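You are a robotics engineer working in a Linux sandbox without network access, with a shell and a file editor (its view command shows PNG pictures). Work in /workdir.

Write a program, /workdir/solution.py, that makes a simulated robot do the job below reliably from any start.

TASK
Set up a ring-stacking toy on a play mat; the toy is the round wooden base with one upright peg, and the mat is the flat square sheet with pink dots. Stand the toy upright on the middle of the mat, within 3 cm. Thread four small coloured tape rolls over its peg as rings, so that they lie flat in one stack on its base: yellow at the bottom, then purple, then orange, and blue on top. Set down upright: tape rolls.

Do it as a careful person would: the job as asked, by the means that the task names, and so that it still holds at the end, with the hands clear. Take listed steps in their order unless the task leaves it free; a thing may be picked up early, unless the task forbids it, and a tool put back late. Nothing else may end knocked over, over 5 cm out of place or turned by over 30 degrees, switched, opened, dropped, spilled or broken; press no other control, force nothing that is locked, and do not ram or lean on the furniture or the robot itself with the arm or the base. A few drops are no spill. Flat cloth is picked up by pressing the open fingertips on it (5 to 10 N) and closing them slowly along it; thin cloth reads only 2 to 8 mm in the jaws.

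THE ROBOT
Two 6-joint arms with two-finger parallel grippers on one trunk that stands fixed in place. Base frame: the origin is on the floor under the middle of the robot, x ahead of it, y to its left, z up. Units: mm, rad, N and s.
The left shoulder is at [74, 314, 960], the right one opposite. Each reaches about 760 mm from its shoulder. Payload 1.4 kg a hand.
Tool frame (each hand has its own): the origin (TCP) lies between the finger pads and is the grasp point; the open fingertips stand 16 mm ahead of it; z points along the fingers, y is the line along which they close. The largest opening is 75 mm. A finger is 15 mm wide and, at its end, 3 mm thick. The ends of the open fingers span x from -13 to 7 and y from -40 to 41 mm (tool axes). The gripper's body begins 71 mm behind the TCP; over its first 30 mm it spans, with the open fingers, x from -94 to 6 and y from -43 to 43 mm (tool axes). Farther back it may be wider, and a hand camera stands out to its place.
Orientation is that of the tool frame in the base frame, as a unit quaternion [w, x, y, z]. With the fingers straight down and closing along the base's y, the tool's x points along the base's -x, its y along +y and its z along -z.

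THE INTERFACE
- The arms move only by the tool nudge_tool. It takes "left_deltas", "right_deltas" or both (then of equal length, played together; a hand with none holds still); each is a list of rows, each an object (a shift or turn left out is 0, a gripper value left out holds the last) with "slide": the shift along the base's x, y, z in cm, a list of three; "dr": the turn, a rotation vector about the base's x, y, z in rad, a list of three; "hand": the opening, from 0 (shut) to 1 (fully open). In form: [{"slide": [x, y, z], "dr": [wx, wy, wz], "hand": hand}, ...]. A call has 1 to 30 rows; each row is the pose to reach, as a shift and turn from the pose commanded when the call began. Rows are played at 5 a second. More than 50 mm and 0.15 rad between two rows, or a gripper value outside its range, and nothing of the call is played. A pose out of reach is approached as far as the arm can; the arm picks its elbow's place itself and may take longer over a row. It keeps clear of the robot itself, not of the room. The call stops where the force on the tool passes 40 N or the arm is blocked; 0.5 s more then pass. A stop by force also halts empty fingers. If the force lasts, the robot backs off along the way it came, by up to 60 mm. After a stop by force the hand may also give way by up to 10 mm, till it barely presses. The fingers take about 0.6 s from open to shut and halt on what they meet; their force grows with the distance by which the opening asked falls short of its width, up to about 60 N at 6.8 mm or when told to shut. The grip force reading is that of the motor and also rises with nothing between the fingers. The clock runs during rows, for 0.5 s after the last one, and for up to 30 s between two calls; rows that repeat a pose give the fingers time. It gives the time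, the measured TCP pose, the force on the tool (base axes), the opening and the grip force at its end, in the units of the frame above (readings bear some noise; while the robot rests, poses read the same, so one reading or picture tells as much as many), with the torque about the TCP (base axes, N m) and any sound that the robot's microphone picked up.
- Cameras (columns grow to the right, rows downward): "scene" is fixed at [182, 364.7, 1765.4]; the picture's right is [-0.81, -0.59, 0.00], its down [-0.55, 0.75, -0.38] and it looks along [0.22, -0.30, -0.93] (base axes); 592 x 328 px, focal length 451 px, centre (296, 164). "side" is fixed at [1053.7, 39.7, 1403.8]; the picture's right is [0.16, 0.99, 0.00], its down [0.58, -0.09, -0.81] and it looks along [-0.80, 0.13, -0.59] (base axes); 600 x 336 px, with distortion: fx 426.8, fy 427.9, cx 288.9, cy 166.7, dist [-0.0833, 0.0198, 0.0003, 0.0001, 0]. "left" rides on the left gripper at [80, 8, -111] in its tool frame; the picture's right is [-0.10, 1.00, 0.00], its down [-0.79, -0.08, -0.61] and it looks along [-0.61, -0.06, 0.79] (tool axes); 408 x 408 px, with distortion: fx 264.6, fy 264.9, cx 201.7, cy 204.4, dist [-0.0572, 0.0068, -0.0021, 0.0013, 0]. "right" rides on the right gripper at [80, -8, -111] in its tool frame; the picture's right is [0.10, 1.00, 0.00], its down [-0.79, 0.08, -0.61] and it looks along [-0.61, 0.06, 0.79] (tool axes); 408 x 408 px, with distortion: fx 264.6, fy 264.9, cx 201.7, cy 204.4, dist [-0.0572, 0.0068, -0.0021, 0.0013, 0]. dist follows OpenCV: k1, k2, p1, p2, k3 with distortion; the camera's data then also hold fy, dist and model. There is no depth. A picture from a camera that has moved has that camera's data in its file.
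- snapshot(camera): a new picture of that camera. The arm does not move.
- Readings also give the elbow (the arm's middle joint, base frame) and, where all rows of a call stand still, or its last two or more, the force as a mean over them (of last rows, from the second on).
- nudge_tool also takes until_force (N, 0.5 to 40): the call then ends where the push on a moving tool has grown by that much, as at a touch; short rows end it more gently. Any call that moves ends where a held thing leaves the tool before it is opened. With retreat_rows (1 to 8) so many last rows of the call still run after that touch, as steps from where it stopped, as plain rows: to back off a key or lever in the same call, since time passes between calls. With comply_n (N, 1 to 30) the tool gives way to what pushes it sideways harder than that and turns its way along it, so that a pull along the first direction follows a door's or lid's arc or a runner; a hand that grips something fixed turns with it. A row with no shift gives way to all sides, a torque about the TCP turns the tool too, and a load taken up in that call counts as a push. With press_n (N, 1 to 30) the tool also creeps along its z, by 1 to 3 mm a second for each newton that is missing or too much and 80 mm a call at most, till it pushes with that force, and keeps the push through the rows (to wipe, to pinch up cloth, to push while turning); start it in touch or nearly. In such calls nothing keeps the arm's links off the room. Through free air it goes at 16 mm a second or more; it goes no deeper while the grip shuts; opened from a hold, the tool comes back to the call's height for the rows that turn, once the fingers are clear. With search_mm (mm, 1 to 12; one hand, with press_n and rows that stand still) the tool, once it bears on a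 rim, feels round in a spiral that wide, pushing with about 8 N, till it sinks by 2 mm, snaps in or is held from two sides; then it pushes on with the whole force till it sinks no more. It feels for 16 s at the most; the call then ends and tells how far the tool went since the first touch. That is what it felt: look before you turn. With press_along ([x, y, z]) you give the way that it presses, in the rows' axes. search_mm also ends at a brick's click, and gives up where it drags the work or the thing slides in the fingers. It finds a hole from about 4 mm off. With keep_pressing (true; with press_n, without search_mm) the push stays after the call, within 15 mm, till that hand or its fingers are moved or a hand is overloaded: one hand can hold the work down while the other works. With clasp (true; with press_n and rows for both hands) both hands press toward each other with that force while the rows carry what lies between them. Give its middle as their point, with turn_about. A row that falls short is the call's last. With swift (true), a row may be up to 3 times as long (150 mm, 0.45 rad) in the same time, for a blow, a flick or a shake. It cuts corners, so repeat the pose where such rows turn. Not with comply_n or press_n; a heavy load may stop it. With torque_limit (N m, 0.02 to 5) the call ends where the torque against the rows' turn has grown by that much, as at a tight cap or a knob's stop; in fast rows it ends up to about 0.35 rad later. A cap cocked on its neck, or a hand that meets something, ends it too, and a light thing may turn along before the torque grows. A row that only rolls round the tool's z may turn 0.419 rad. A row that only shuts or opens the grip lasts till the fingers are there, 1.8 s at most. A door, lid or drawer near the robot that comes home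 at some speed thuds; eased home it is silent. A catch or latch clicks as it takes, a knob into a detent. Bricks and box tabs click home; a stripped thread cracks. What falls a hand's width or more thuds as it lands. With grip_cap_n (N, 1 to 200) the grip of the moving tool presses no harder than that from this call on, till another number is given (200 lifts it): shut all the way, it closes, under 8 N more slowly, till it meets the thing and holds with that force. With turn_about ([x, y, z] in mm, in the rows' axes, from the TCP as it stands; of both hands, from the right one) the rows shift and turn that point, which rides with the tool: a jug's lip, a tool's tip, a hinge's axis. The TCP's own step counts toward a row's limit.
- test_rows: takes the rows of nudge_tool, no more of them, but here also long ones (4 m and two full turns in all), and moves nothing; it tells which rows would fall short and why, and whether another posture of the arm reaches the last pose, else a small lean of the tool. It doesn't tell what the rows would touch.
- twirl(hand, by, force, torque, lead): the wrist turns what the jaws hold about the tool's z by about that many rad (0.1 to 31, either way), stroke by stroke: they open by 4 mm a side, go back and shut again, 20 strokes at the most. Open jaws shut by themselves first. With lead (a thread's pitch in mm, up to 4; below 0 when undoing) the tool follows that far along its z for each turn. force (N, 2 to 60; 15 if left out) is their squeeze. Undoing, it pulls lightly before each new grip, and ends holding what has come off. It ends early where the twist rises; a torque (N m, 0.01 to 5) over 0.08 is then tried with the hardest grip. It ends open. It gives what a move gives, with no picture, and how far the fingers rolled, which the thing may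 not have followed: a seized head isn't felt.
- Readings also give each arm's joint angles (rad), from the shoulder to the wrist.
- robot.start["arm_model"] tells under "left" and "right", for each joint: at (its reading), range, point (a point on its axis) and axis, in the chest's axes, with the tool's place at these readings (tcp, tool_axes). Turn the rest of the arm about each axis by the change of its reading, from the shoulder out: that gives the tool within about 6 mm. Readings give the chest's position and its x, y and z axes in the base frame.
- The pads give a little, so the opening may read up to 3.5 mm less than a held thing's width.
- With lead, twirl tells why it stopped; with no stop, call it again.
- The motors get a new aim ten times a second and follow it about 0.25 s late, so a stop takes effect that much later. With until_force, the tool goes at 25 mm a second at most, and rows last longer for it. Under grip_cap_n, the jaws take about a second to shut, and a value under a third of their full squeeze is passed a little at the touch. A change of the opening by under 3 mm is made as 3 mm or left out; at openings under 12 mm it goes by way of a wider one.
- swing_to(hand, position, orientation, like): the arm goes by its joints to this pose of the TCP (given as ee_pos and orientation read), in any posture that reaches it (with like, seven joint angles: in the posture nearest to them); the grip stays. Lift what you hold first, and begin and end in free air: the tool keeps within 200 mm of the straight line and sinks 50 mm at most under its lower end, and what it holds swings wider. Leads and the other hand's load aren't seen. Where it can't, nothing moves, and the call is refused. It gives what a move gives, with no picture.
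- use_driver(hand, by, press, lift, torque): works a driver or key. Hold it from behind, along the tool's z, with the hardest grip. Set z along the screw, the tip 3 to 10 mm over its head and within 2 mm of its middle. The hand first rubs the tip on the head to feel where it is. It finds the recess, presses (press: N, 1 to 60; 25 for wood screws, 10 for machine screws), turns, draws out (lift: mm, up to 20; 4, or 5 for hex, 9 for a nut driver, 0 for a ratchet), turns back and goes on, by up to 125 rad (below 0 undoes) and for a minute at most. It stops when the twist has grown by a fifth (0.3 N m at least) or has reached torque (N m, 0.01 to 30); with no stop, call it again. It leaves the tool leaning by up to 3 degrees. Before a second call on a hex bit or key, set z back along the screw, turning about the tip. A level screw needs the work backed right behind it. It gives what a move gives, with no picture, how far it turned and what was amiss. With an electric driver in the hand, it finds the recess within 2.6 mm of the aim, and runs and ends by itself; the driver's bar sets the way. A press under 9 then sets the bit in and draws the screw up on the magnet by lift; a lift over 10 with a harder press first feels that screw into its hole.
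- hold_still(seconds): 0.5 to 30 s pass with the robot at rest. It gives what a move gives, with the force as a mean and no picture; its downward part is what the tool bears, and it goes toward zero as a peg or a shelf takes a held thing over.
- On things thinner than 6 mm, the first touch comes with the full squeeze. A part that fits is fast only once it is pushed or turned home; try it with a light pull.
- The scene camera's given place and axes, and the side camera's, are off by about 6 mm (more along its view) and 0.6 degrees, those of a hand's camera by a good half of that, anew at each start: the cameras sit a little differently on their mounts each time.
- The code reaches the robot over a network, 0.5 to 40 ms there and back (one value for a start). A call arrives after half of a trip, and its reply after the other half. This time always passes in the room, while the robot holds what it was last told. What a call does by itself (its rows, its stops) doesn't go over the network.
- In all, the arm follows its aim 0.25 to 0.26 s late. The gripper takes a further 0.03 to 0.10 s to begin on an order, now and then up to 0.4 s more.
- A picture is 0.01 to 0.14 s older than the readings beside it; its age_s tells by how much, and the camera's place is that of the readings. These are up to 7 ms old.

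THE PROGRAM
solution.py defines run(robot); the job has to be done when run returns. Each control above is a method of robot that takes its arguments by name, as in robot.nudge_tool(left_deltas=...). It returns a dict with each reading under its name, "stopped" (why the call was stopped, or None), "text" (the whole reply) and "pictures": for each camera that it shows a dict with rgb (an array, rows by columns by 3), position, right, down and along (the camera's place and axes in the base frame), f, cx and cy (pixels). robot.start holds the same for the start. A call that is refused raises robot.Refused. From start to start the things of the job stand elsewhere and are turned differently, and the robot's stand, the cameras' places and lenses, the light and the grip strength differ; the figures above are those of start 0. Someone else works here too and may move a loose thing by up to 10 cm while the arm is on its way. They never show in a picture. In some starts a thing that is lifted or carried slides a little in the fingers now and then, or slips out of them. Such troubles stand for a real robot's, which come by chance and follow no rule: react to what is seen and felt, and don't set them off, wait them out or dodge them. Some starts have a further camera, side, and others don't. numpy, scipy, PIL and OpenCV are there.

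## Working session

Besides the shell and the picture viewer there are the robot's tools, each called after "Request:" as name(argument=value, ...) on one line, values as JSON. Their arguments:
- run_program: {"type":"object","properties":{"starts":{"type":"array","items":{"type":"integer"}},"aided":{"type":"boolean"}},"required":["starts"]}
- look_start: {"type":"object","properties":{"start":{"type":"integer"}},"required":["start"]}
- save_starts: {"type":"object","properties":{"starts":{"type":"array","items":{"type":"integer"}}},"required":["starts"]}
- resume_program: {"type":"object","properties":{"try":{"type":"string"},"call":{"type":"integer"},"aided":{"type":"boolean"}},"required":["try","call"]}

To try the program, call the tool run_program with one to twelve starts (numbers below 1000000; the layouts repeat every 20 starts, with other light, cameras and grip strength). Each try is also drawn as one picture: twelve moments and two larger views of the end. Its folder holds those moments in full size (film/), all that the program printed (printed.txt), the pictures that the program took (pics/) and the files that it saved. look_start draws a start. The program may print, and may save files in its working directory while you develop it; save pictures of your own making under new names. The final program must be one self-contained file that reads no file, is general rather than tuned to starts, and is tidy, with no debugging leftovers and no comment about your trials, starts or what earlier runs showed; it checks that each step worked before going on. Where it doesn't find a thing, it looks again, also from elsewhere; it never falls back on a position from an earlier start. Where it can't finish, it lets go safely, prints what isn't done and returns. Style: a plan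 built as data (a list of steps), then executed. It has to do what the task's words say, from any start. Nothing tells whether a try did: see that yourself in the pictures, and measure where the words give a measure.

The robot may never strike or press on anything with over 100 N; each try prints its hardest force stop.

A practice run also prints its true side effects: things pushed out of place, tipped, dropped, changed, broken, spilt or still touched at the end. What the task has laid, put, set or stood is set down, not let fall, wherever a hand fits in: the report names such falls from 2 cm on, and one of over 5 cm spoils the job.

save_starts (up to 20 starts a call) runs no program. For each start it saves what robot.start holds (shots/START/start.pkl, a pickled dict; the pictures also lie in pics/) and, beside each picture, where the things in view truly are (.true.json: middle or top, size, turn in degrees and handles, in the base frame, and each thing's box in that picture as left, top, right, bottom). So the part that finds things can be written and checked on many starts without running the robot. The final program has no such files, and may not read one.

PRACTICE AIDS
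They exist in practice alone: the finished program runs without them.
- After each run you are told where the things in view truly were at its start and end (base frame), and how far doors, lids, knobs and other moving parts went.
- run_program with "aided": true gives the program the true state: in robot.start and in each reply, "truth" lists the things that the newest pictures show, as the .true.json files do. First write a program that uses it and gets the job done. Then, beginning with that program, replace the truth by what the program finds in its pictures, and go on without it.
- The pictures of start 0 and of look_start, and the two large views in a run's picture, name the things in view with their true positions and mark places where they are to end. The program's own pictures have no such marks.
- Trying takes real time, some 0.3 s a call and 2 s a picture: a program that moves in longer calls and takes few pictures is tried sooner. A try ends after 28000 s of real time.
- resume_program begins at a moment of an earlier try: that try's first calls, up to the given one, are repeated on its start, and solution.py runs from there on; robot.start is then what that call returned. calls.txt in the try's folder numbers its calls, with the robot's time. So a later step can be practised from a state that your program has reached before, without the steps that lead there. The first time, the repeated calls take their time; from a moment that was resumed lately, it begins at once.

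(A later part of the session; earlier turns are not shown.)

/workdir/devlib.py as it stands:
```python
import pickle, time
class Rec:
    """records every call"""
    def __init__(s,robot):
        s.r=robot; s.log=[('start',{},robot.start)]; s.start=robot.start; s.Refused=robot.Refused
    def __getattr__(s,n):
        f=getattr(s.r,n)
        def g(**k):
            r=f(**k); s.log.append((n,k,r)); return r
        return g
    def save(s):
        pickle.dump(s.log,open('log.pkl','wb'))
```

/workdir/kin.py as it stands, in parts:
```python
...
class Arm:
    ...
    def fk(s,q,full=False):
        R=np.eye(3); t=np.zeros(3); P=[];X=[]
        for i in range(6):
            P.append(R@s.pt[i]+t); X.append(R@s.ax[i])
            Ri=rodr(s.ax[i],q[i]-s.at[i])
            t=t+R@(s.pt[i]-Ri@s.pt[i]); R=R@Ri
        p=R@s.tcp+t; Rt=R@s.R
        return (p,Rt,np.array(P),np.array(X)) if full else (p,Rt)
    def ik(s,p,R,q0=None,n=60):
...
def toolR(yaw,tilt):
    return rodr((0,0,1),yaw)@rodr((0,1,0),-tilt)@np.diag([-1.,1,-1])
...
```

```bash
cd /workdir; cat > sheet.py <<'E'
import sys,cv2,numpy as np,os
out=sys.argv[1]; cols=int(sys.argv[2]); sc=float(sys.argv[3]); ims=[]
for f in sys.argv[4:]:
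    im=cv2.imread(f); im=cv2.resize(im,None,fx=sc,fy=sc,interpolation=cv2.INTER_CUBIC if sc>1 else cv2.INTER_AREA)
    cv2.putText(im,os.path.basename(f)[:-4],(4,16),0,0.5,(0,255,255),1); ims.append(im)
h=max(i.shape[0] for i in ims); w=max(i.shape[1] for i in ims)
rows=-(-len(ims)//cols); S=np.zeros((rows*h,cols*w,3),np.uint8)
for k,i in enumerate(ims): S[k//cols*h:k//cols*h+i.shape[0],k%cols*w:k%cols*w+i.shape[1]]=i
cv2.imwrite(out,S)
E
ls runs/002_start0/pics/*.png; python3 sheet.py v/a.png 4 1 $(ls runs/002_start0/pics/0[012][1-9]_right.png runs/002_start0/pics/020_right.png | head -12)
```

```text
runs/002_start0/pics/000_left.png
runs/002_start0/pics/000_right.png
runs/002_start0/pics/000_scene.png
runs/002_start0/pics/000_side.png
runs/002_start0/pics/002_right.png
runs/002_start0/pics/004_right.png
runs/002_start0/pics/006_right.png
runs/002_start0/pics/008_right.png
runs/002_start0/pics/011_right.png
runs/002_start0/pics/013_right.png
runs/002_start0/pics/015_right.png
runs/002_start0/pics/017_right.png
runs/002_start0/pics/020_right.png
runs/002_start0/pics/022_right.png
runs/002_start0/pics/024_right.png
runs/002_start0/pics/027_right.png
```

View /workdir/v/a.png

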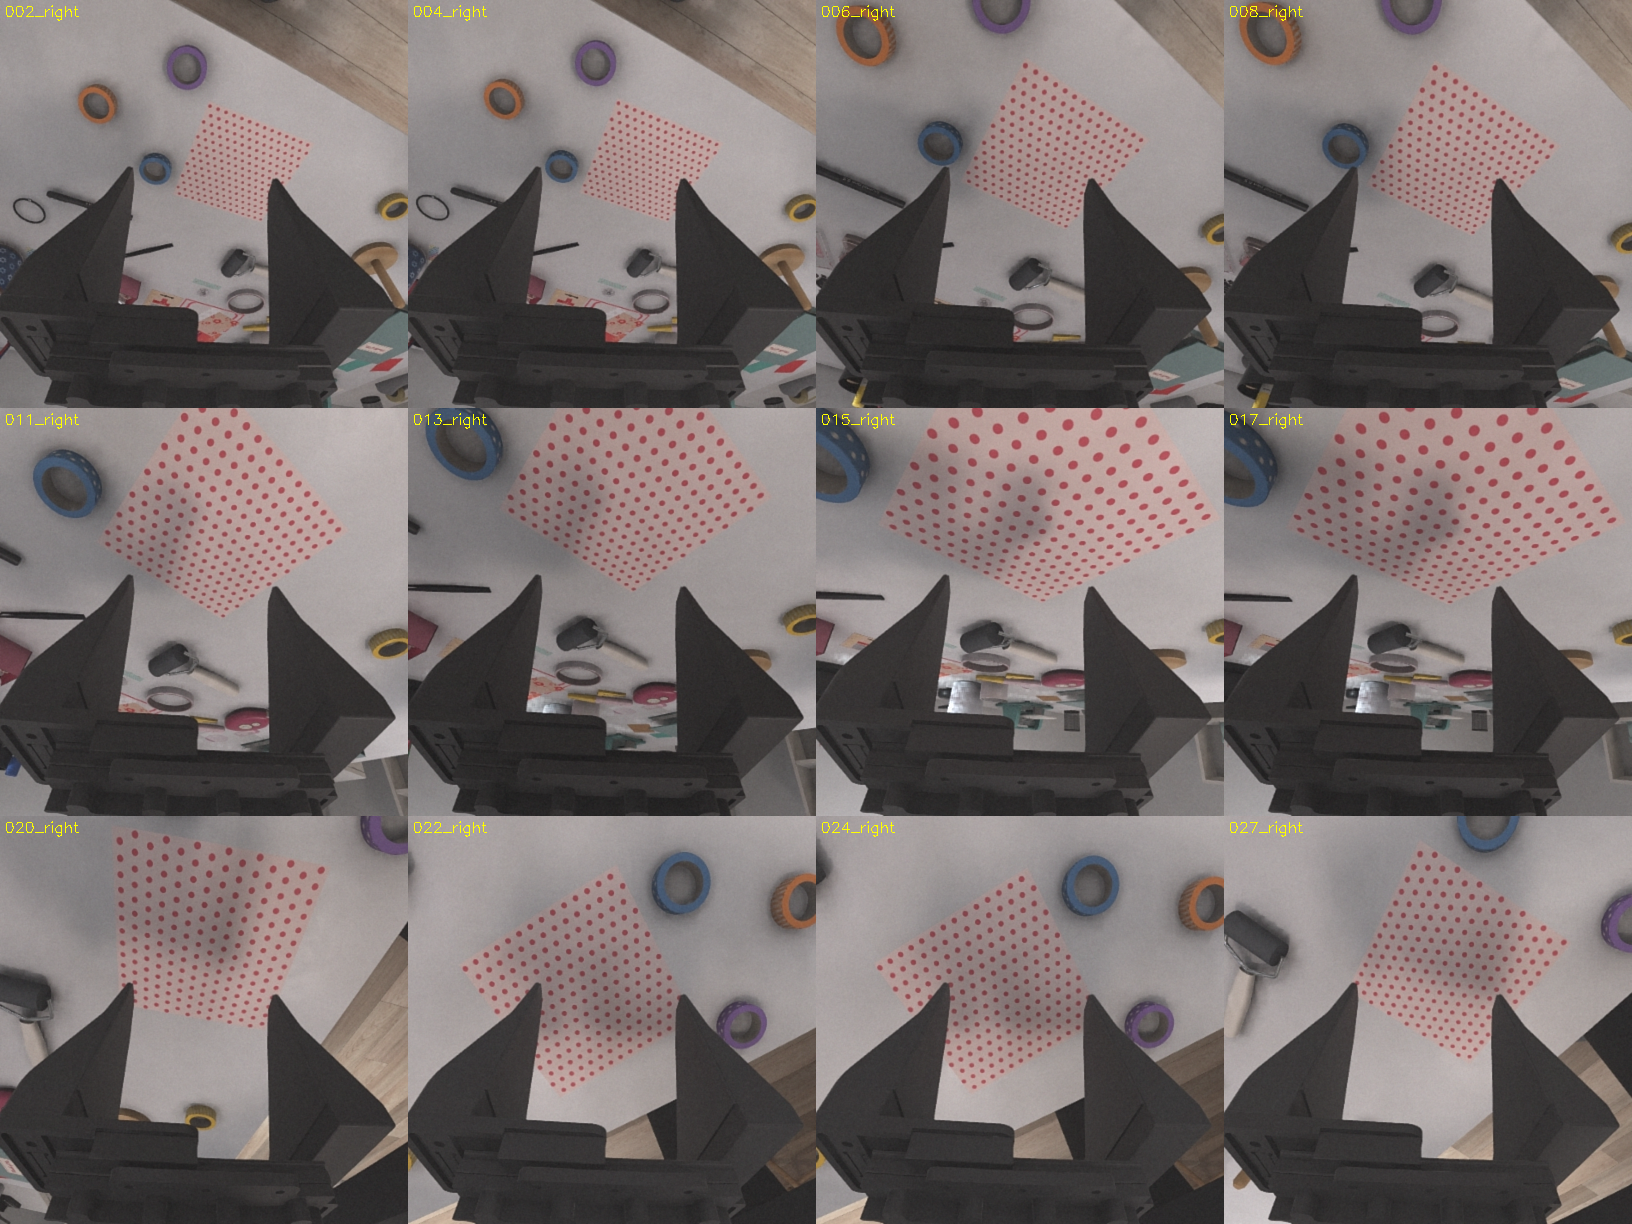

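```bash
cd /workdir; cat > dots.py <<'E'
import numpy as np, cv2, pickle, sys
from scipy.spatial.transform import Rotation as Rot
from scipy.spatial import cKDTree
from scipy.optimize import least_squares
np.set_printoptions(precision=2,suppress=True,linewidth=200)
def KD(p): return np.array([[p['f'],0,p['cx']],[0,p.get('fy',p['f']),p['cy']],[0,0,1.]]),np.array(p.get('dist',np.zeros(5)),float)
def camR(p): return Rot.from_matrix(np.array([p['right'],p['down'],p['along']]).T).as_matrix()
def find_dots(rgb):
    f=rgb.astype(np.float32)+4
    red=np.log(f[...,0])-np.log(f[...,1])
    red=cv2.GaussianBlur(red,(0,0),0.7)
    bg=cv2.morphologyEx(red,cv2.MORPH_OPEN,cv2.getStructuringElement(cv2.MORPH_ELLIPSE,(21,21)))
    t=red-bg
    mx=cv2.dilate(t,np.ones((7,7)))
    m=((t>0.5*mx)&(t>0.15)&(f[...,0]>70)).astype(np.uint8)
    n,lab,stt,c=cv2.connectedComponentsWithStats(m,connectivity=4)
    out=[]
    for i in range(1,n):
        x,y,w,h,a=stt[i]
        if a<3 or a>300 or x==0 or y==0 or x+w>=rgb.shape[1] or y+h>=rgb.shape[0]: continue
        yy,xx=np.nonzero(lab[y:y+h,x:x+w]==i); ww=t[yy+y,xx+x]-0.4*mx[yy+y,xx+x]
        out.append((x+(xx*ww).sum()/ww.sum(),y+(yy*ww).sum()/ww.sum()))
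    return np.array(out)
def norm(p,uv):
    K,D=KD(p); return cv2.undistortPoints(np.array(uv,float).reshape(-1,1,2),K,D).reshape(-1,2)
def toplane(p,uv,z,R=None,c=None):
    R=camR(p) if R is None else R; c=p['position'] if c is None else c
    d=np.c_[norm(p,uv),np.ones(len(uv))]@R.T
    return c+d*((z-c[2])/d[:,2])[:,None]
if __name__=='__main__':
    L=pickle.load(open('runs/002_start0/log.pkl','rb'))
    P=[r['pictures']['right'] for n,k,r in L if n=='snapshot']
    p=P[9]
    uv=find_dots(p['rgb']); X=toplane(p,uv,750)
    import matplotlib; matplotlib.use('Agg'); import matplotlib.pyplot as plt
    plt.figure(figsize=(8,8)); plt.plot(X[:,0],X[:,1],'.'); C=np.array([[536.0, -21.0], [526.0, 131.0], [374.0, 120.0], [384.0, -31.0],[536,-21]]); plt.plot(*C.T); plt.axis('equal'); plt.xlim(350,560);plt.ylim(-60,150); plt.savefig('v/a.png')
E
python3 dots.py
```

```text
Traceback (most recent call last):
  File "/workdir/dots.py", line 35, in <module>
    import matplotlib; matplotlib.use('Agg'); import matplotlib.pyplot as plt
    ^^^^^^^^^^^^^^^^^
ModuleNotFoundError: No module named 'matplotlib'
```

View /workdir/v/a.png

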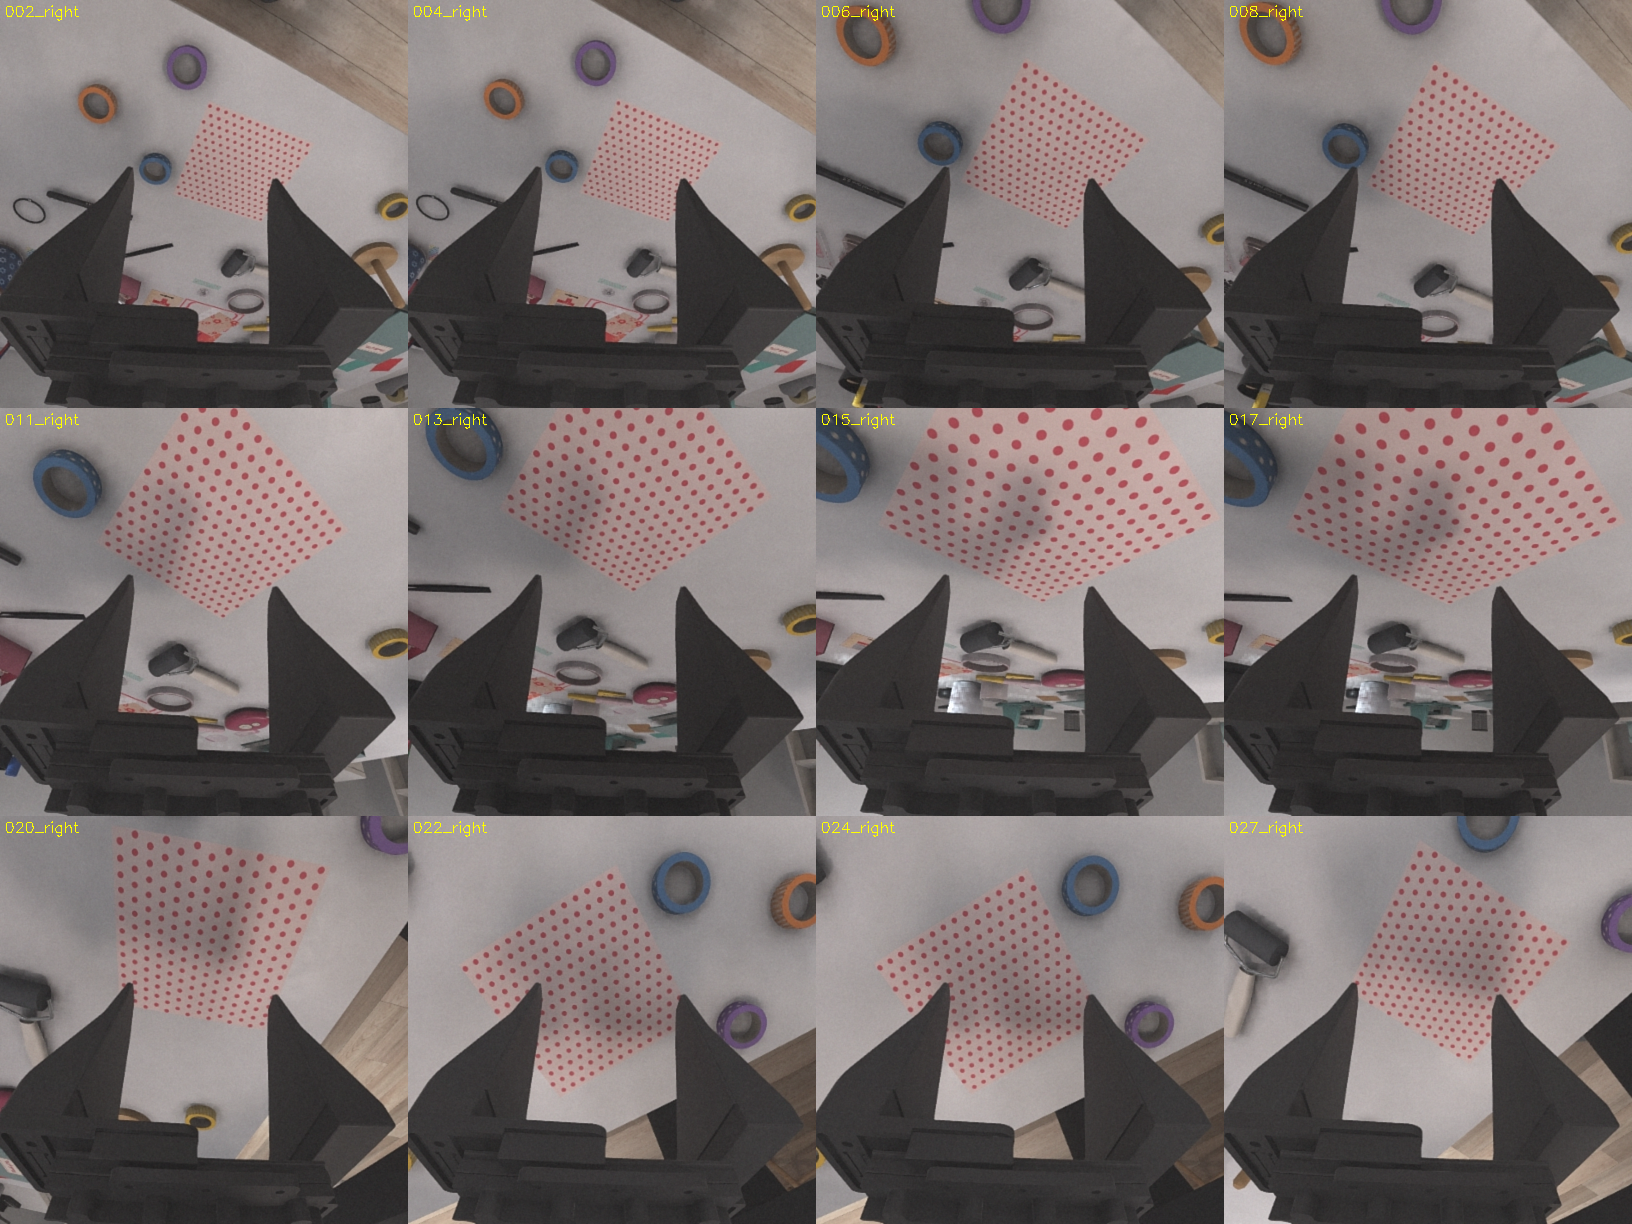

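```bash
cd /workdir; sed -i '/^if __name__/,$d' dots.py; cat >> dots.py <<'E'
def proj(p,X,R=None,c=None):
    R=camR(p) if R is None else R; c=p['position'] if c is None else c
    K,D=KD(p); Y=(np.asarray(X,float)-c)@R
    x=Y[...,0]/Y[...,2]; y=Y[...,1]/Y[...,2]; r2=x*x+y*y; k=1+D[0]*r2+D[1]*r2*r2
    return np.stack([K[0,0]*(x*k+2*D[2]*x*y+D[3]*(r2+2*x*x))+K[0,2],K[1,1]*(y*k+D[2]*(r2+2*y*y)+2*D[3]*x*y)+K[1,2]],-1)
E
python3 - <<'E'
from dots import *
L=pickle.load(open('runs/002_start0/log.pkl','rb'))
P=[r['pictures']['right'] for n,k,r in L if n=='snapshot']
ims=[]
for p in (P[3],P[11]):
    g=np.stack(np.meshgrid(np.arange(350,560,0.35),np.arange(-55,155,0.35)),-1)
    uv=proj(p,np.dstack([g,np.full(g.shape[:2],750)])).astype(np.float32)
    im=cv2.remap(p['rgb'],uv[...,0],uv[...,1],cv2.INTER_CUBIC)[:,:,::-1].copy()
    C=(np.array([[536.0, -21.0], [526.0, 131.0], [374.0, 120.0], [384.0, -31.0]])-[350,-55])/0.35
    cv2.polylines(im,[C.astype(np.int32)],True,(0,255,0))
    ims.append(im)
cv2.imwrite('v/a.png',np.hstack(ims))
E
```

```text
(no output)
```

View /workdir/v/a.png

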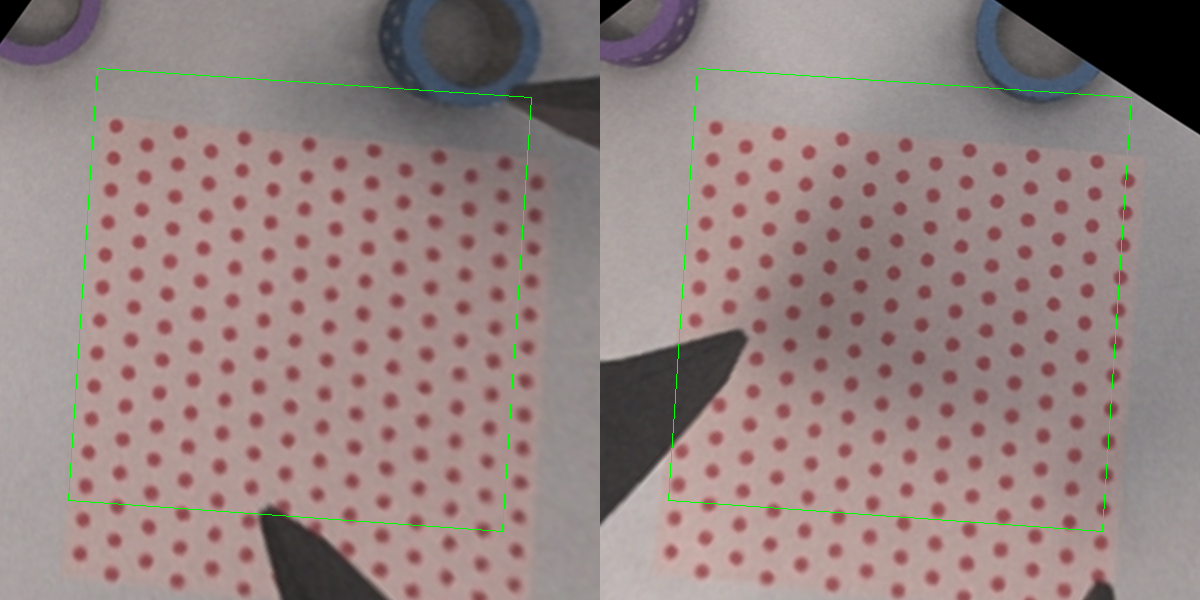

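```bash
cd /workdir; cat >> dots.py <<'E'
def qR(q): return Rot.from_quat([q[1],q[2],q[3],q[0]]).as_matrix()
PITCH=152/14
def lattice(p,C):
    """true camera pose from dots; C own corners"""
    uv=find_dots(p['rgb']); X=toplane(p,uv,750)[:,:2]; xy=norm(p,uv)
    C=np.array(C)[:,:2]; mid=C.mean(0)
    eu=(C[2]-C[1])+(C[3]-C[0]); ev=(C[0]-C[1])+(C[3]-C[2]); eu/=np.linalg.norm(eu); ev/=np.linalg.norm(ev)
    a=np.arctan2(eu[1]-ev[0],eu[0]+ev[1]); E=np.array([[np.cos(a),np.sin(a)],[-np.sin(a),np.cos(a)]])
    Y=(X-mid)@E.T/PITCH
    near=np.abs(Y).max(1)<11; Y=Y[near]; xy=xy[near]; uv=uv[near]
    if len(Y)<25: return None
    T=cKDTree(Y); best=None
    cand=[k for k in np.argsort(np.linalg.norm(Y-np.median(Y,0),axis=1))[:12]]
    for k in cand:
        nb=np.array([[0,0],[0,1],[0,-1],[1,.5],[1,-.5],[-1,.5],[-1,-.5]])
        dd,ii=T.query(Y[k]+nb)
        if dd.max()>0.35: continue
        H,_=cv2.findHomography(xy[ii],nb)
        for rad in (2.3,3.5,5,8,15,15):
            Z=cv2.perspectiveTransform(xy[None],H)[0]
            i=np.round(Z[:,0]); j=np.round(Z[:,1]-0.5*(i%2))+0.5*(i%2); G=np.c_[i,j]
            ok=(np.linalg.norm(Z-G,axis=1)<0.17)&(np.linalg.norm(G,axis=1)<rad)
            H,_=cv2.findHomography(xy[ok],G[ok])
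        if best is None or ok.sum()>best[0].sum(): best=(ok,G)
    if best is None: return None
    ok,G=best; G=G[ok]; xy=xy[ok]; Yk=Y[ok]
    # candidates for offset
    lo=G.min(0); hi=G.max(0); offs=[]
    for du in np.arange(hi[0]-6.5,lo[0]+6.5+0.01,1):
        for dv in np.arange(hi[1]-6.75,lo[1]+6.75+0.01,0.5):
            par=(G[0,0]-du+6.5)%2; v=(G[0,1]-dv+6.75)%1
            if abs(v-0.5*par)<0.01: offs.append((du,dv))
    if not offs: offs=[(lo+hi)/2]
    res=[]
    for o in offs:
        W=np.c_[((G-o)*PITCH)@E+mid,np.full(len(G),750.)]
        R0=camR(p); c0=p['position']
        def f(x):
            Yc=(W-(c0+x[3:]))@(Rot.from_rotvec(x[:3]).as_matrix()@R0)
            return ((Yc[:,:2]/Yc[:,2:]-xy)*p['f']).ravel()
        s=least_squares(f,np.zeros(6),loss='soft_l1',f_scale=0.5,x_scale=[.01]*3+[1]*3)
        res.append((np.linalg.norm(s.x[3:]),s.x,np.sqrt(np.mean(s.fun**2))))
    _,x,rms=min(res,key=lambda r:r[0])
    return Rot.from_rotvec(x[:3]).as_matrix()@camR(p),p['position']+x[3:],rms,len(G),hi-lo,len(offs)
E
cat > an1.py <<'E'
from dots import *
L=pickle.load(open(sys.argv[1]+'/log.pkl','rb'))
C=[t for t in L[0][2]['truth']['things'] if 'dotted' in t['name']][0]['own_corners'] if isinstance(L[0][2]['truth'],dict) else [t for t in L[0][2]['truth'] if 'dotted' in t['name']][0]['own_corners']
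for i,(n,k,r) in enumerate(L):
    if n!='snapshot' or k['camera'] not in('left','right'): continue
    h=k['camera']; p=r['pictures'][h]
    o=lattice(p,C)
    if o is None: print(i,h,None); continue
    R,c,rms,nn,span,no=o
    Rt=qR(r[h+'_orientation']); pt=np.array(r[h+'_ee_pos'])
    dR=R@camR(p).T; w=Rot.from_matrix(dR).as_rotvec()
    tcp=c+dR@(pt-p['position'])
    print(i,h[0],'n',nn,span,no,'rms %.2f'%rms,'rot base',np.degrees(w),'tool',np.degrees(Rt.T@w),'tcp err',tcp-pt,'tool',Rt.T@(tcp-pt),'q',np.array(r[h+'_joint angles'])[[0,1,3,4,5,6]])
E
python3 an1.py runs/002_start0
```

```text
Traceback (most recent call last):
  File "/workdir/an1.py", line 10, in <module>
    Rt=qR(r[h+'_orientation']); pt=np.array(r[h+'_ee_pos'])
          ~^^^^^^^^^^^^^^^^^^
KeyError: 'right_orientation'
```

```bash
cd /workdir; python3 - <<'E'
s=open('an1.py').read()
s=s.replace("for i,(n,k,r) in enumerate(L):\n","st={}\nfor i,(n,k,r) in enumerate(L):\n    st.update(r); r=st\n")
open('an1.py','w').write(s)
E
python3 an1.py runs/002_start0
```

```text
2 r n 173 [13.  13.5] 1 rms 0.09 rot base [-2.88  1.23 -1.1 ] tool [2.34 2.13 1.01] tcp err [ 5.77 -6.25 -7.01] tool [-2.92 -7.93  7.08] q [0.69 0.68 0.92 1.49 1.58 0.34]
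4 r n 177 [13.  13.5] 1 rms 0.10 rot base [-2.9   1.16 -1.12] tool [2.35 2.1  1.03] tcp err [ 5.56 -6.32 -7.16] tool [-2.56 -7.97  7.2 ] q [0.68 0.7  0.9  1.49 1.58 0.32]
6 r n 191 [13.  13.5] 1 rms 0.07 rot base [-2.89  1.32 -1.39] tool [1.97 2.55 1.27] tcp err [ 4.34 -8.43 -8.48] tool [ 0.88 -9.52  8.39] q [0.68 1.   0.62 1.46 1.58 0.18]
8 r n 190 [13.  13.5] 1 rms 0.06 rot base [-2.94  1.37 -1.45] tool [1.93 2.66 1.35] tcp err [ 3.96 -9.38 -8.37] tool [  1.78 -10.12   8.25] q [0.69 1.03 0.6  1.46 1.58 0.16]
10 r n 192 [13.  13.5] 1 rms 0.07 rot base [-3.14  1.9  -1.56] tool [1.52 3.48 1.2 ] tcp err [  5.58 -10.46 -10.71] tool [  5.04 -11.52   9.86] q [0.73 0.98 0.84 1.07 1.59 0.03]
12 r n 177 [13.  13.5] 1 rms 0.07 rot base [-3.    1.97 -1.49] tool [1.45 3.45 1.03] tcp err [  5.31  -8.89 -11.1 ] tool [  5.32 -10.14   9.96] q [0.73 0.94 0.9  0.96 1.59 0.02]
14 r n 177 [13.  13.5] 1 rms 0.08 rot base [-2.88  2.24 -1.37] tool [1.35 3.57 0.79] tcp err [  5.17  -7.48 -13.31] tool [ 7.44 -9.02 11.09] q [0.73 0.81 1.36 0.44 1.59 0.02]
16 r n 180 [13. 17.] 1 rms 0.27 rot base [-2.94  2.19 -1.38] tool [1.41 3.57 0.77] tcp err [  4.18  11.06 -13.16] tool [-2.31  5.76 16.56] q [0.73 0.81 1.38 0.43 1.58 0.02]
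18 r n 194 [13.  13.5] 1 rms 0.09 rot base [-3.41  2.08 -1.52] tool [-2.43  3.25  1.32] tcp err [ -4.7  -13.01 -11.75] tool [13.13  8.    9.64] q [ 0.8   1.25  0.31  1.42  1.58 -0.92]
20 r n 182 [13.  13.5] 1 rms 0.11 rot base [-3.28  0.66 -1.31] tool [-3.43  1.05  0.17] tcp err [  5.63 -11.14  -9.27] tool [ 6.61  6.58 12.43] q [ 0.91  1.07  0.79  1.25  1.92 -1.71]
22 r n 184 [13.  13.5] 1 rms 0.10 rot base [-3.55  0.76 -1.34] tool [-3.71  1.1   0.09] tcp err [  5.79 -11.86 -10.19] tool [ 6.76  7.27 13.4 ] q [ 0.91  1.06  0.78  1.26  1.92 -1.72]
24 r n 190 [13.  13.5] 1 rms 0.07 rot base [-3.09  0.82 -1.15] tool [-2.31  2.48  0.26] tcp err [  0.28 -12.81 -10.96] tool [ 9.59  8.28 11.12] q [ 0.88  1.27  0.26  1.46  1.8  -1.21]
```

```bash
cd /workdir; cat > mv.py <<'E'
def qR(q): return Rot.from_quat([q[1],q[2],q[3],q[0]]).as_matrix()
rad=np.radians
class M:
    def __init__(s,robot):
        s.r=robot; s.st=dict(robot.start); s.arm={h:Arm(robot.start,h) for h in('left','right')}
    def pose(s,h): return np.array(s.st[h+'_ee_pos']),qR(s.st[h+'_orientation'])
    def q(s,h): return np.array(s.st[h+'_joint angles'])[s.arm[h].idx]
    def az(s,h,p): b=s.arm[h].pt[0]; return np.arctan2(p[1]-b[1],p[0]-b[0])
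    def play(s,h,poses,hand=None,**k):
        while poses:
            p0,R0=s.pose(h)
            rows=[dict(slide=list((p-p0)/10),dr=list(Rot.from_matrix(R@R0.T).as_rotvec())) for p,R in poses[:30]]
            if hand is not None:
                for r in rows: r['hand']=hand
            r=s.r.nudge_tool(**{h+'_deltas':rows},**k); s.st.update(r)
            p,R=poses[:30][-1]; p1,R1=s.pose(h); poses=poses[30:]
            print(h,np.round(p),'err',np.round(p1-p,1),np.round(np.degrees(Rot.from_matrix(R1@R.T).as_rotvec()),1),'F',r[h+'_force'],r['stopped'],'t',r['clock'],r[h+'_opening'],r[h+'_grip_force'],[l for l in r['text'].split('\n') if 'short' in l or 'sound' in l or 'heard' in l])
        return r
    def line(s,h,p,R=None,step=30,hand=None,**k):
        p0,R0=s.pose(h); R=R0 if R is None else R; p=np.array(p,float); w=Rot.from_matrix(R@R0.T).as_rotvec()
        n=int(max(1,np.ceil(np.linalg.norm(p-p0)/step),np.ceil(np.linalg.norm(w)/0.1)))
        return s.play(h,[(p0+(p-p0)*(i+1)/n,Rot.from_rotvec(w*(i+1)/n).as_matrix()@R0) for i in range(n)],hand,**k)
    def goto(s,h,p,yaw,tilt,hand=None):
        a=s.arm[h]; p=np.array(p,float); az=s.az(h,p); R=toolR(az+rad(yaw),rad(tilt)); sg=1 if h=='right' else -1
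        q1,ok=a.ik(p,R,[sg*az,0.8,1.3,0.9,1.57,-sg*rad(yaw)])
        if not ok or (q1<a.rng[:,0]+0.06).any() or (q1>a.rng[:,1]-0.06).any() or q1[2]<0.4: print('unreachable',h,p,yaw,tilt); return False
        q0=s.q(h)
        for n in range(1,100):
            P=[a.fk(q0+(q1-q0)*i/n) for i in range(n+1)]
            if all(np.linalg.norm(P[i+1][0]-P[i][0])<35 and Rot.from_matrix(P[i+1][1]@P[i][1].T).magnitude()<0.11 for i in range(n)): break
        s.play(h,P[1:],hand); return True
E
cat > exp2.py <<'E'
def run(robot):
    robot=Rec(robot)
    try: go(robot)
    finally: robot.save()
def go(robot):
    m=M(robot)
    T=robot.start['truth']; T=T['things'] if isinstance(T,dict) else T
    mat=np.array([t for t in T if 'dotted' in t['name']][0]['centre'])
    rng=np.random.default_rng(1)
    m.goto('left',[200,520,1000],0,0)
    for h in('right','left'):
        n=0
        for k in range(300):
            yaw=rng.uniform(-100,100); tilt=rng.uniform(-15,32); z=rng.uniform(880,980)
            p=np.r_[mat[:2]+rng.uniform(-130,130,2),z]
            R=toolR(m.az(h,p)+rad(yaw),rad(tilt)); c=p+R@[80,0,-111]; d=R.T@(mat-c); d/=np.linalg.norm(d)
            if d@[-0.35,0,0.937]<np.cos(rad(17)): continue
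            if m.goto(h,p,yaw,tilt):
                robot.snapshot(camera=h); n+=1
                if n%3==0: robot.hold_still(seconds=1.5) and m.st.update(robot.log[-1][2]); robot.snapshot(camera=h)
                if n>=14: break
        m.goto(h,[300,-400 if h=='right' else 400,980],0,10)
    m.goto('right',[400,-20,880],-40,10)
    m.line('right',[400,-20,880],toolR(0,0))
    m.goto('left',[400,130,900],-50,30)
    m.line('left',[400,130,900],toolR(rad(-90),rad(40)))
    for o in (0.6,0.2,0.0,1.0):
        m.line('right',[400,-20,880],toolR(0,0),hand=o)
        m.st.update(robot.hold_still(seconds=0.8))
        robot.snapshot(camera='left');robot.snapshot(camera='right')
    m.line('right',[400,-20,880],toolR(rad(80),0))
    robot.snapshot(camera='left')
E
(sed '/^if __name__/,$d' kin.py; cat devlib.py mv.py exp2.py) > solution.py
```

```text
(no output)
```

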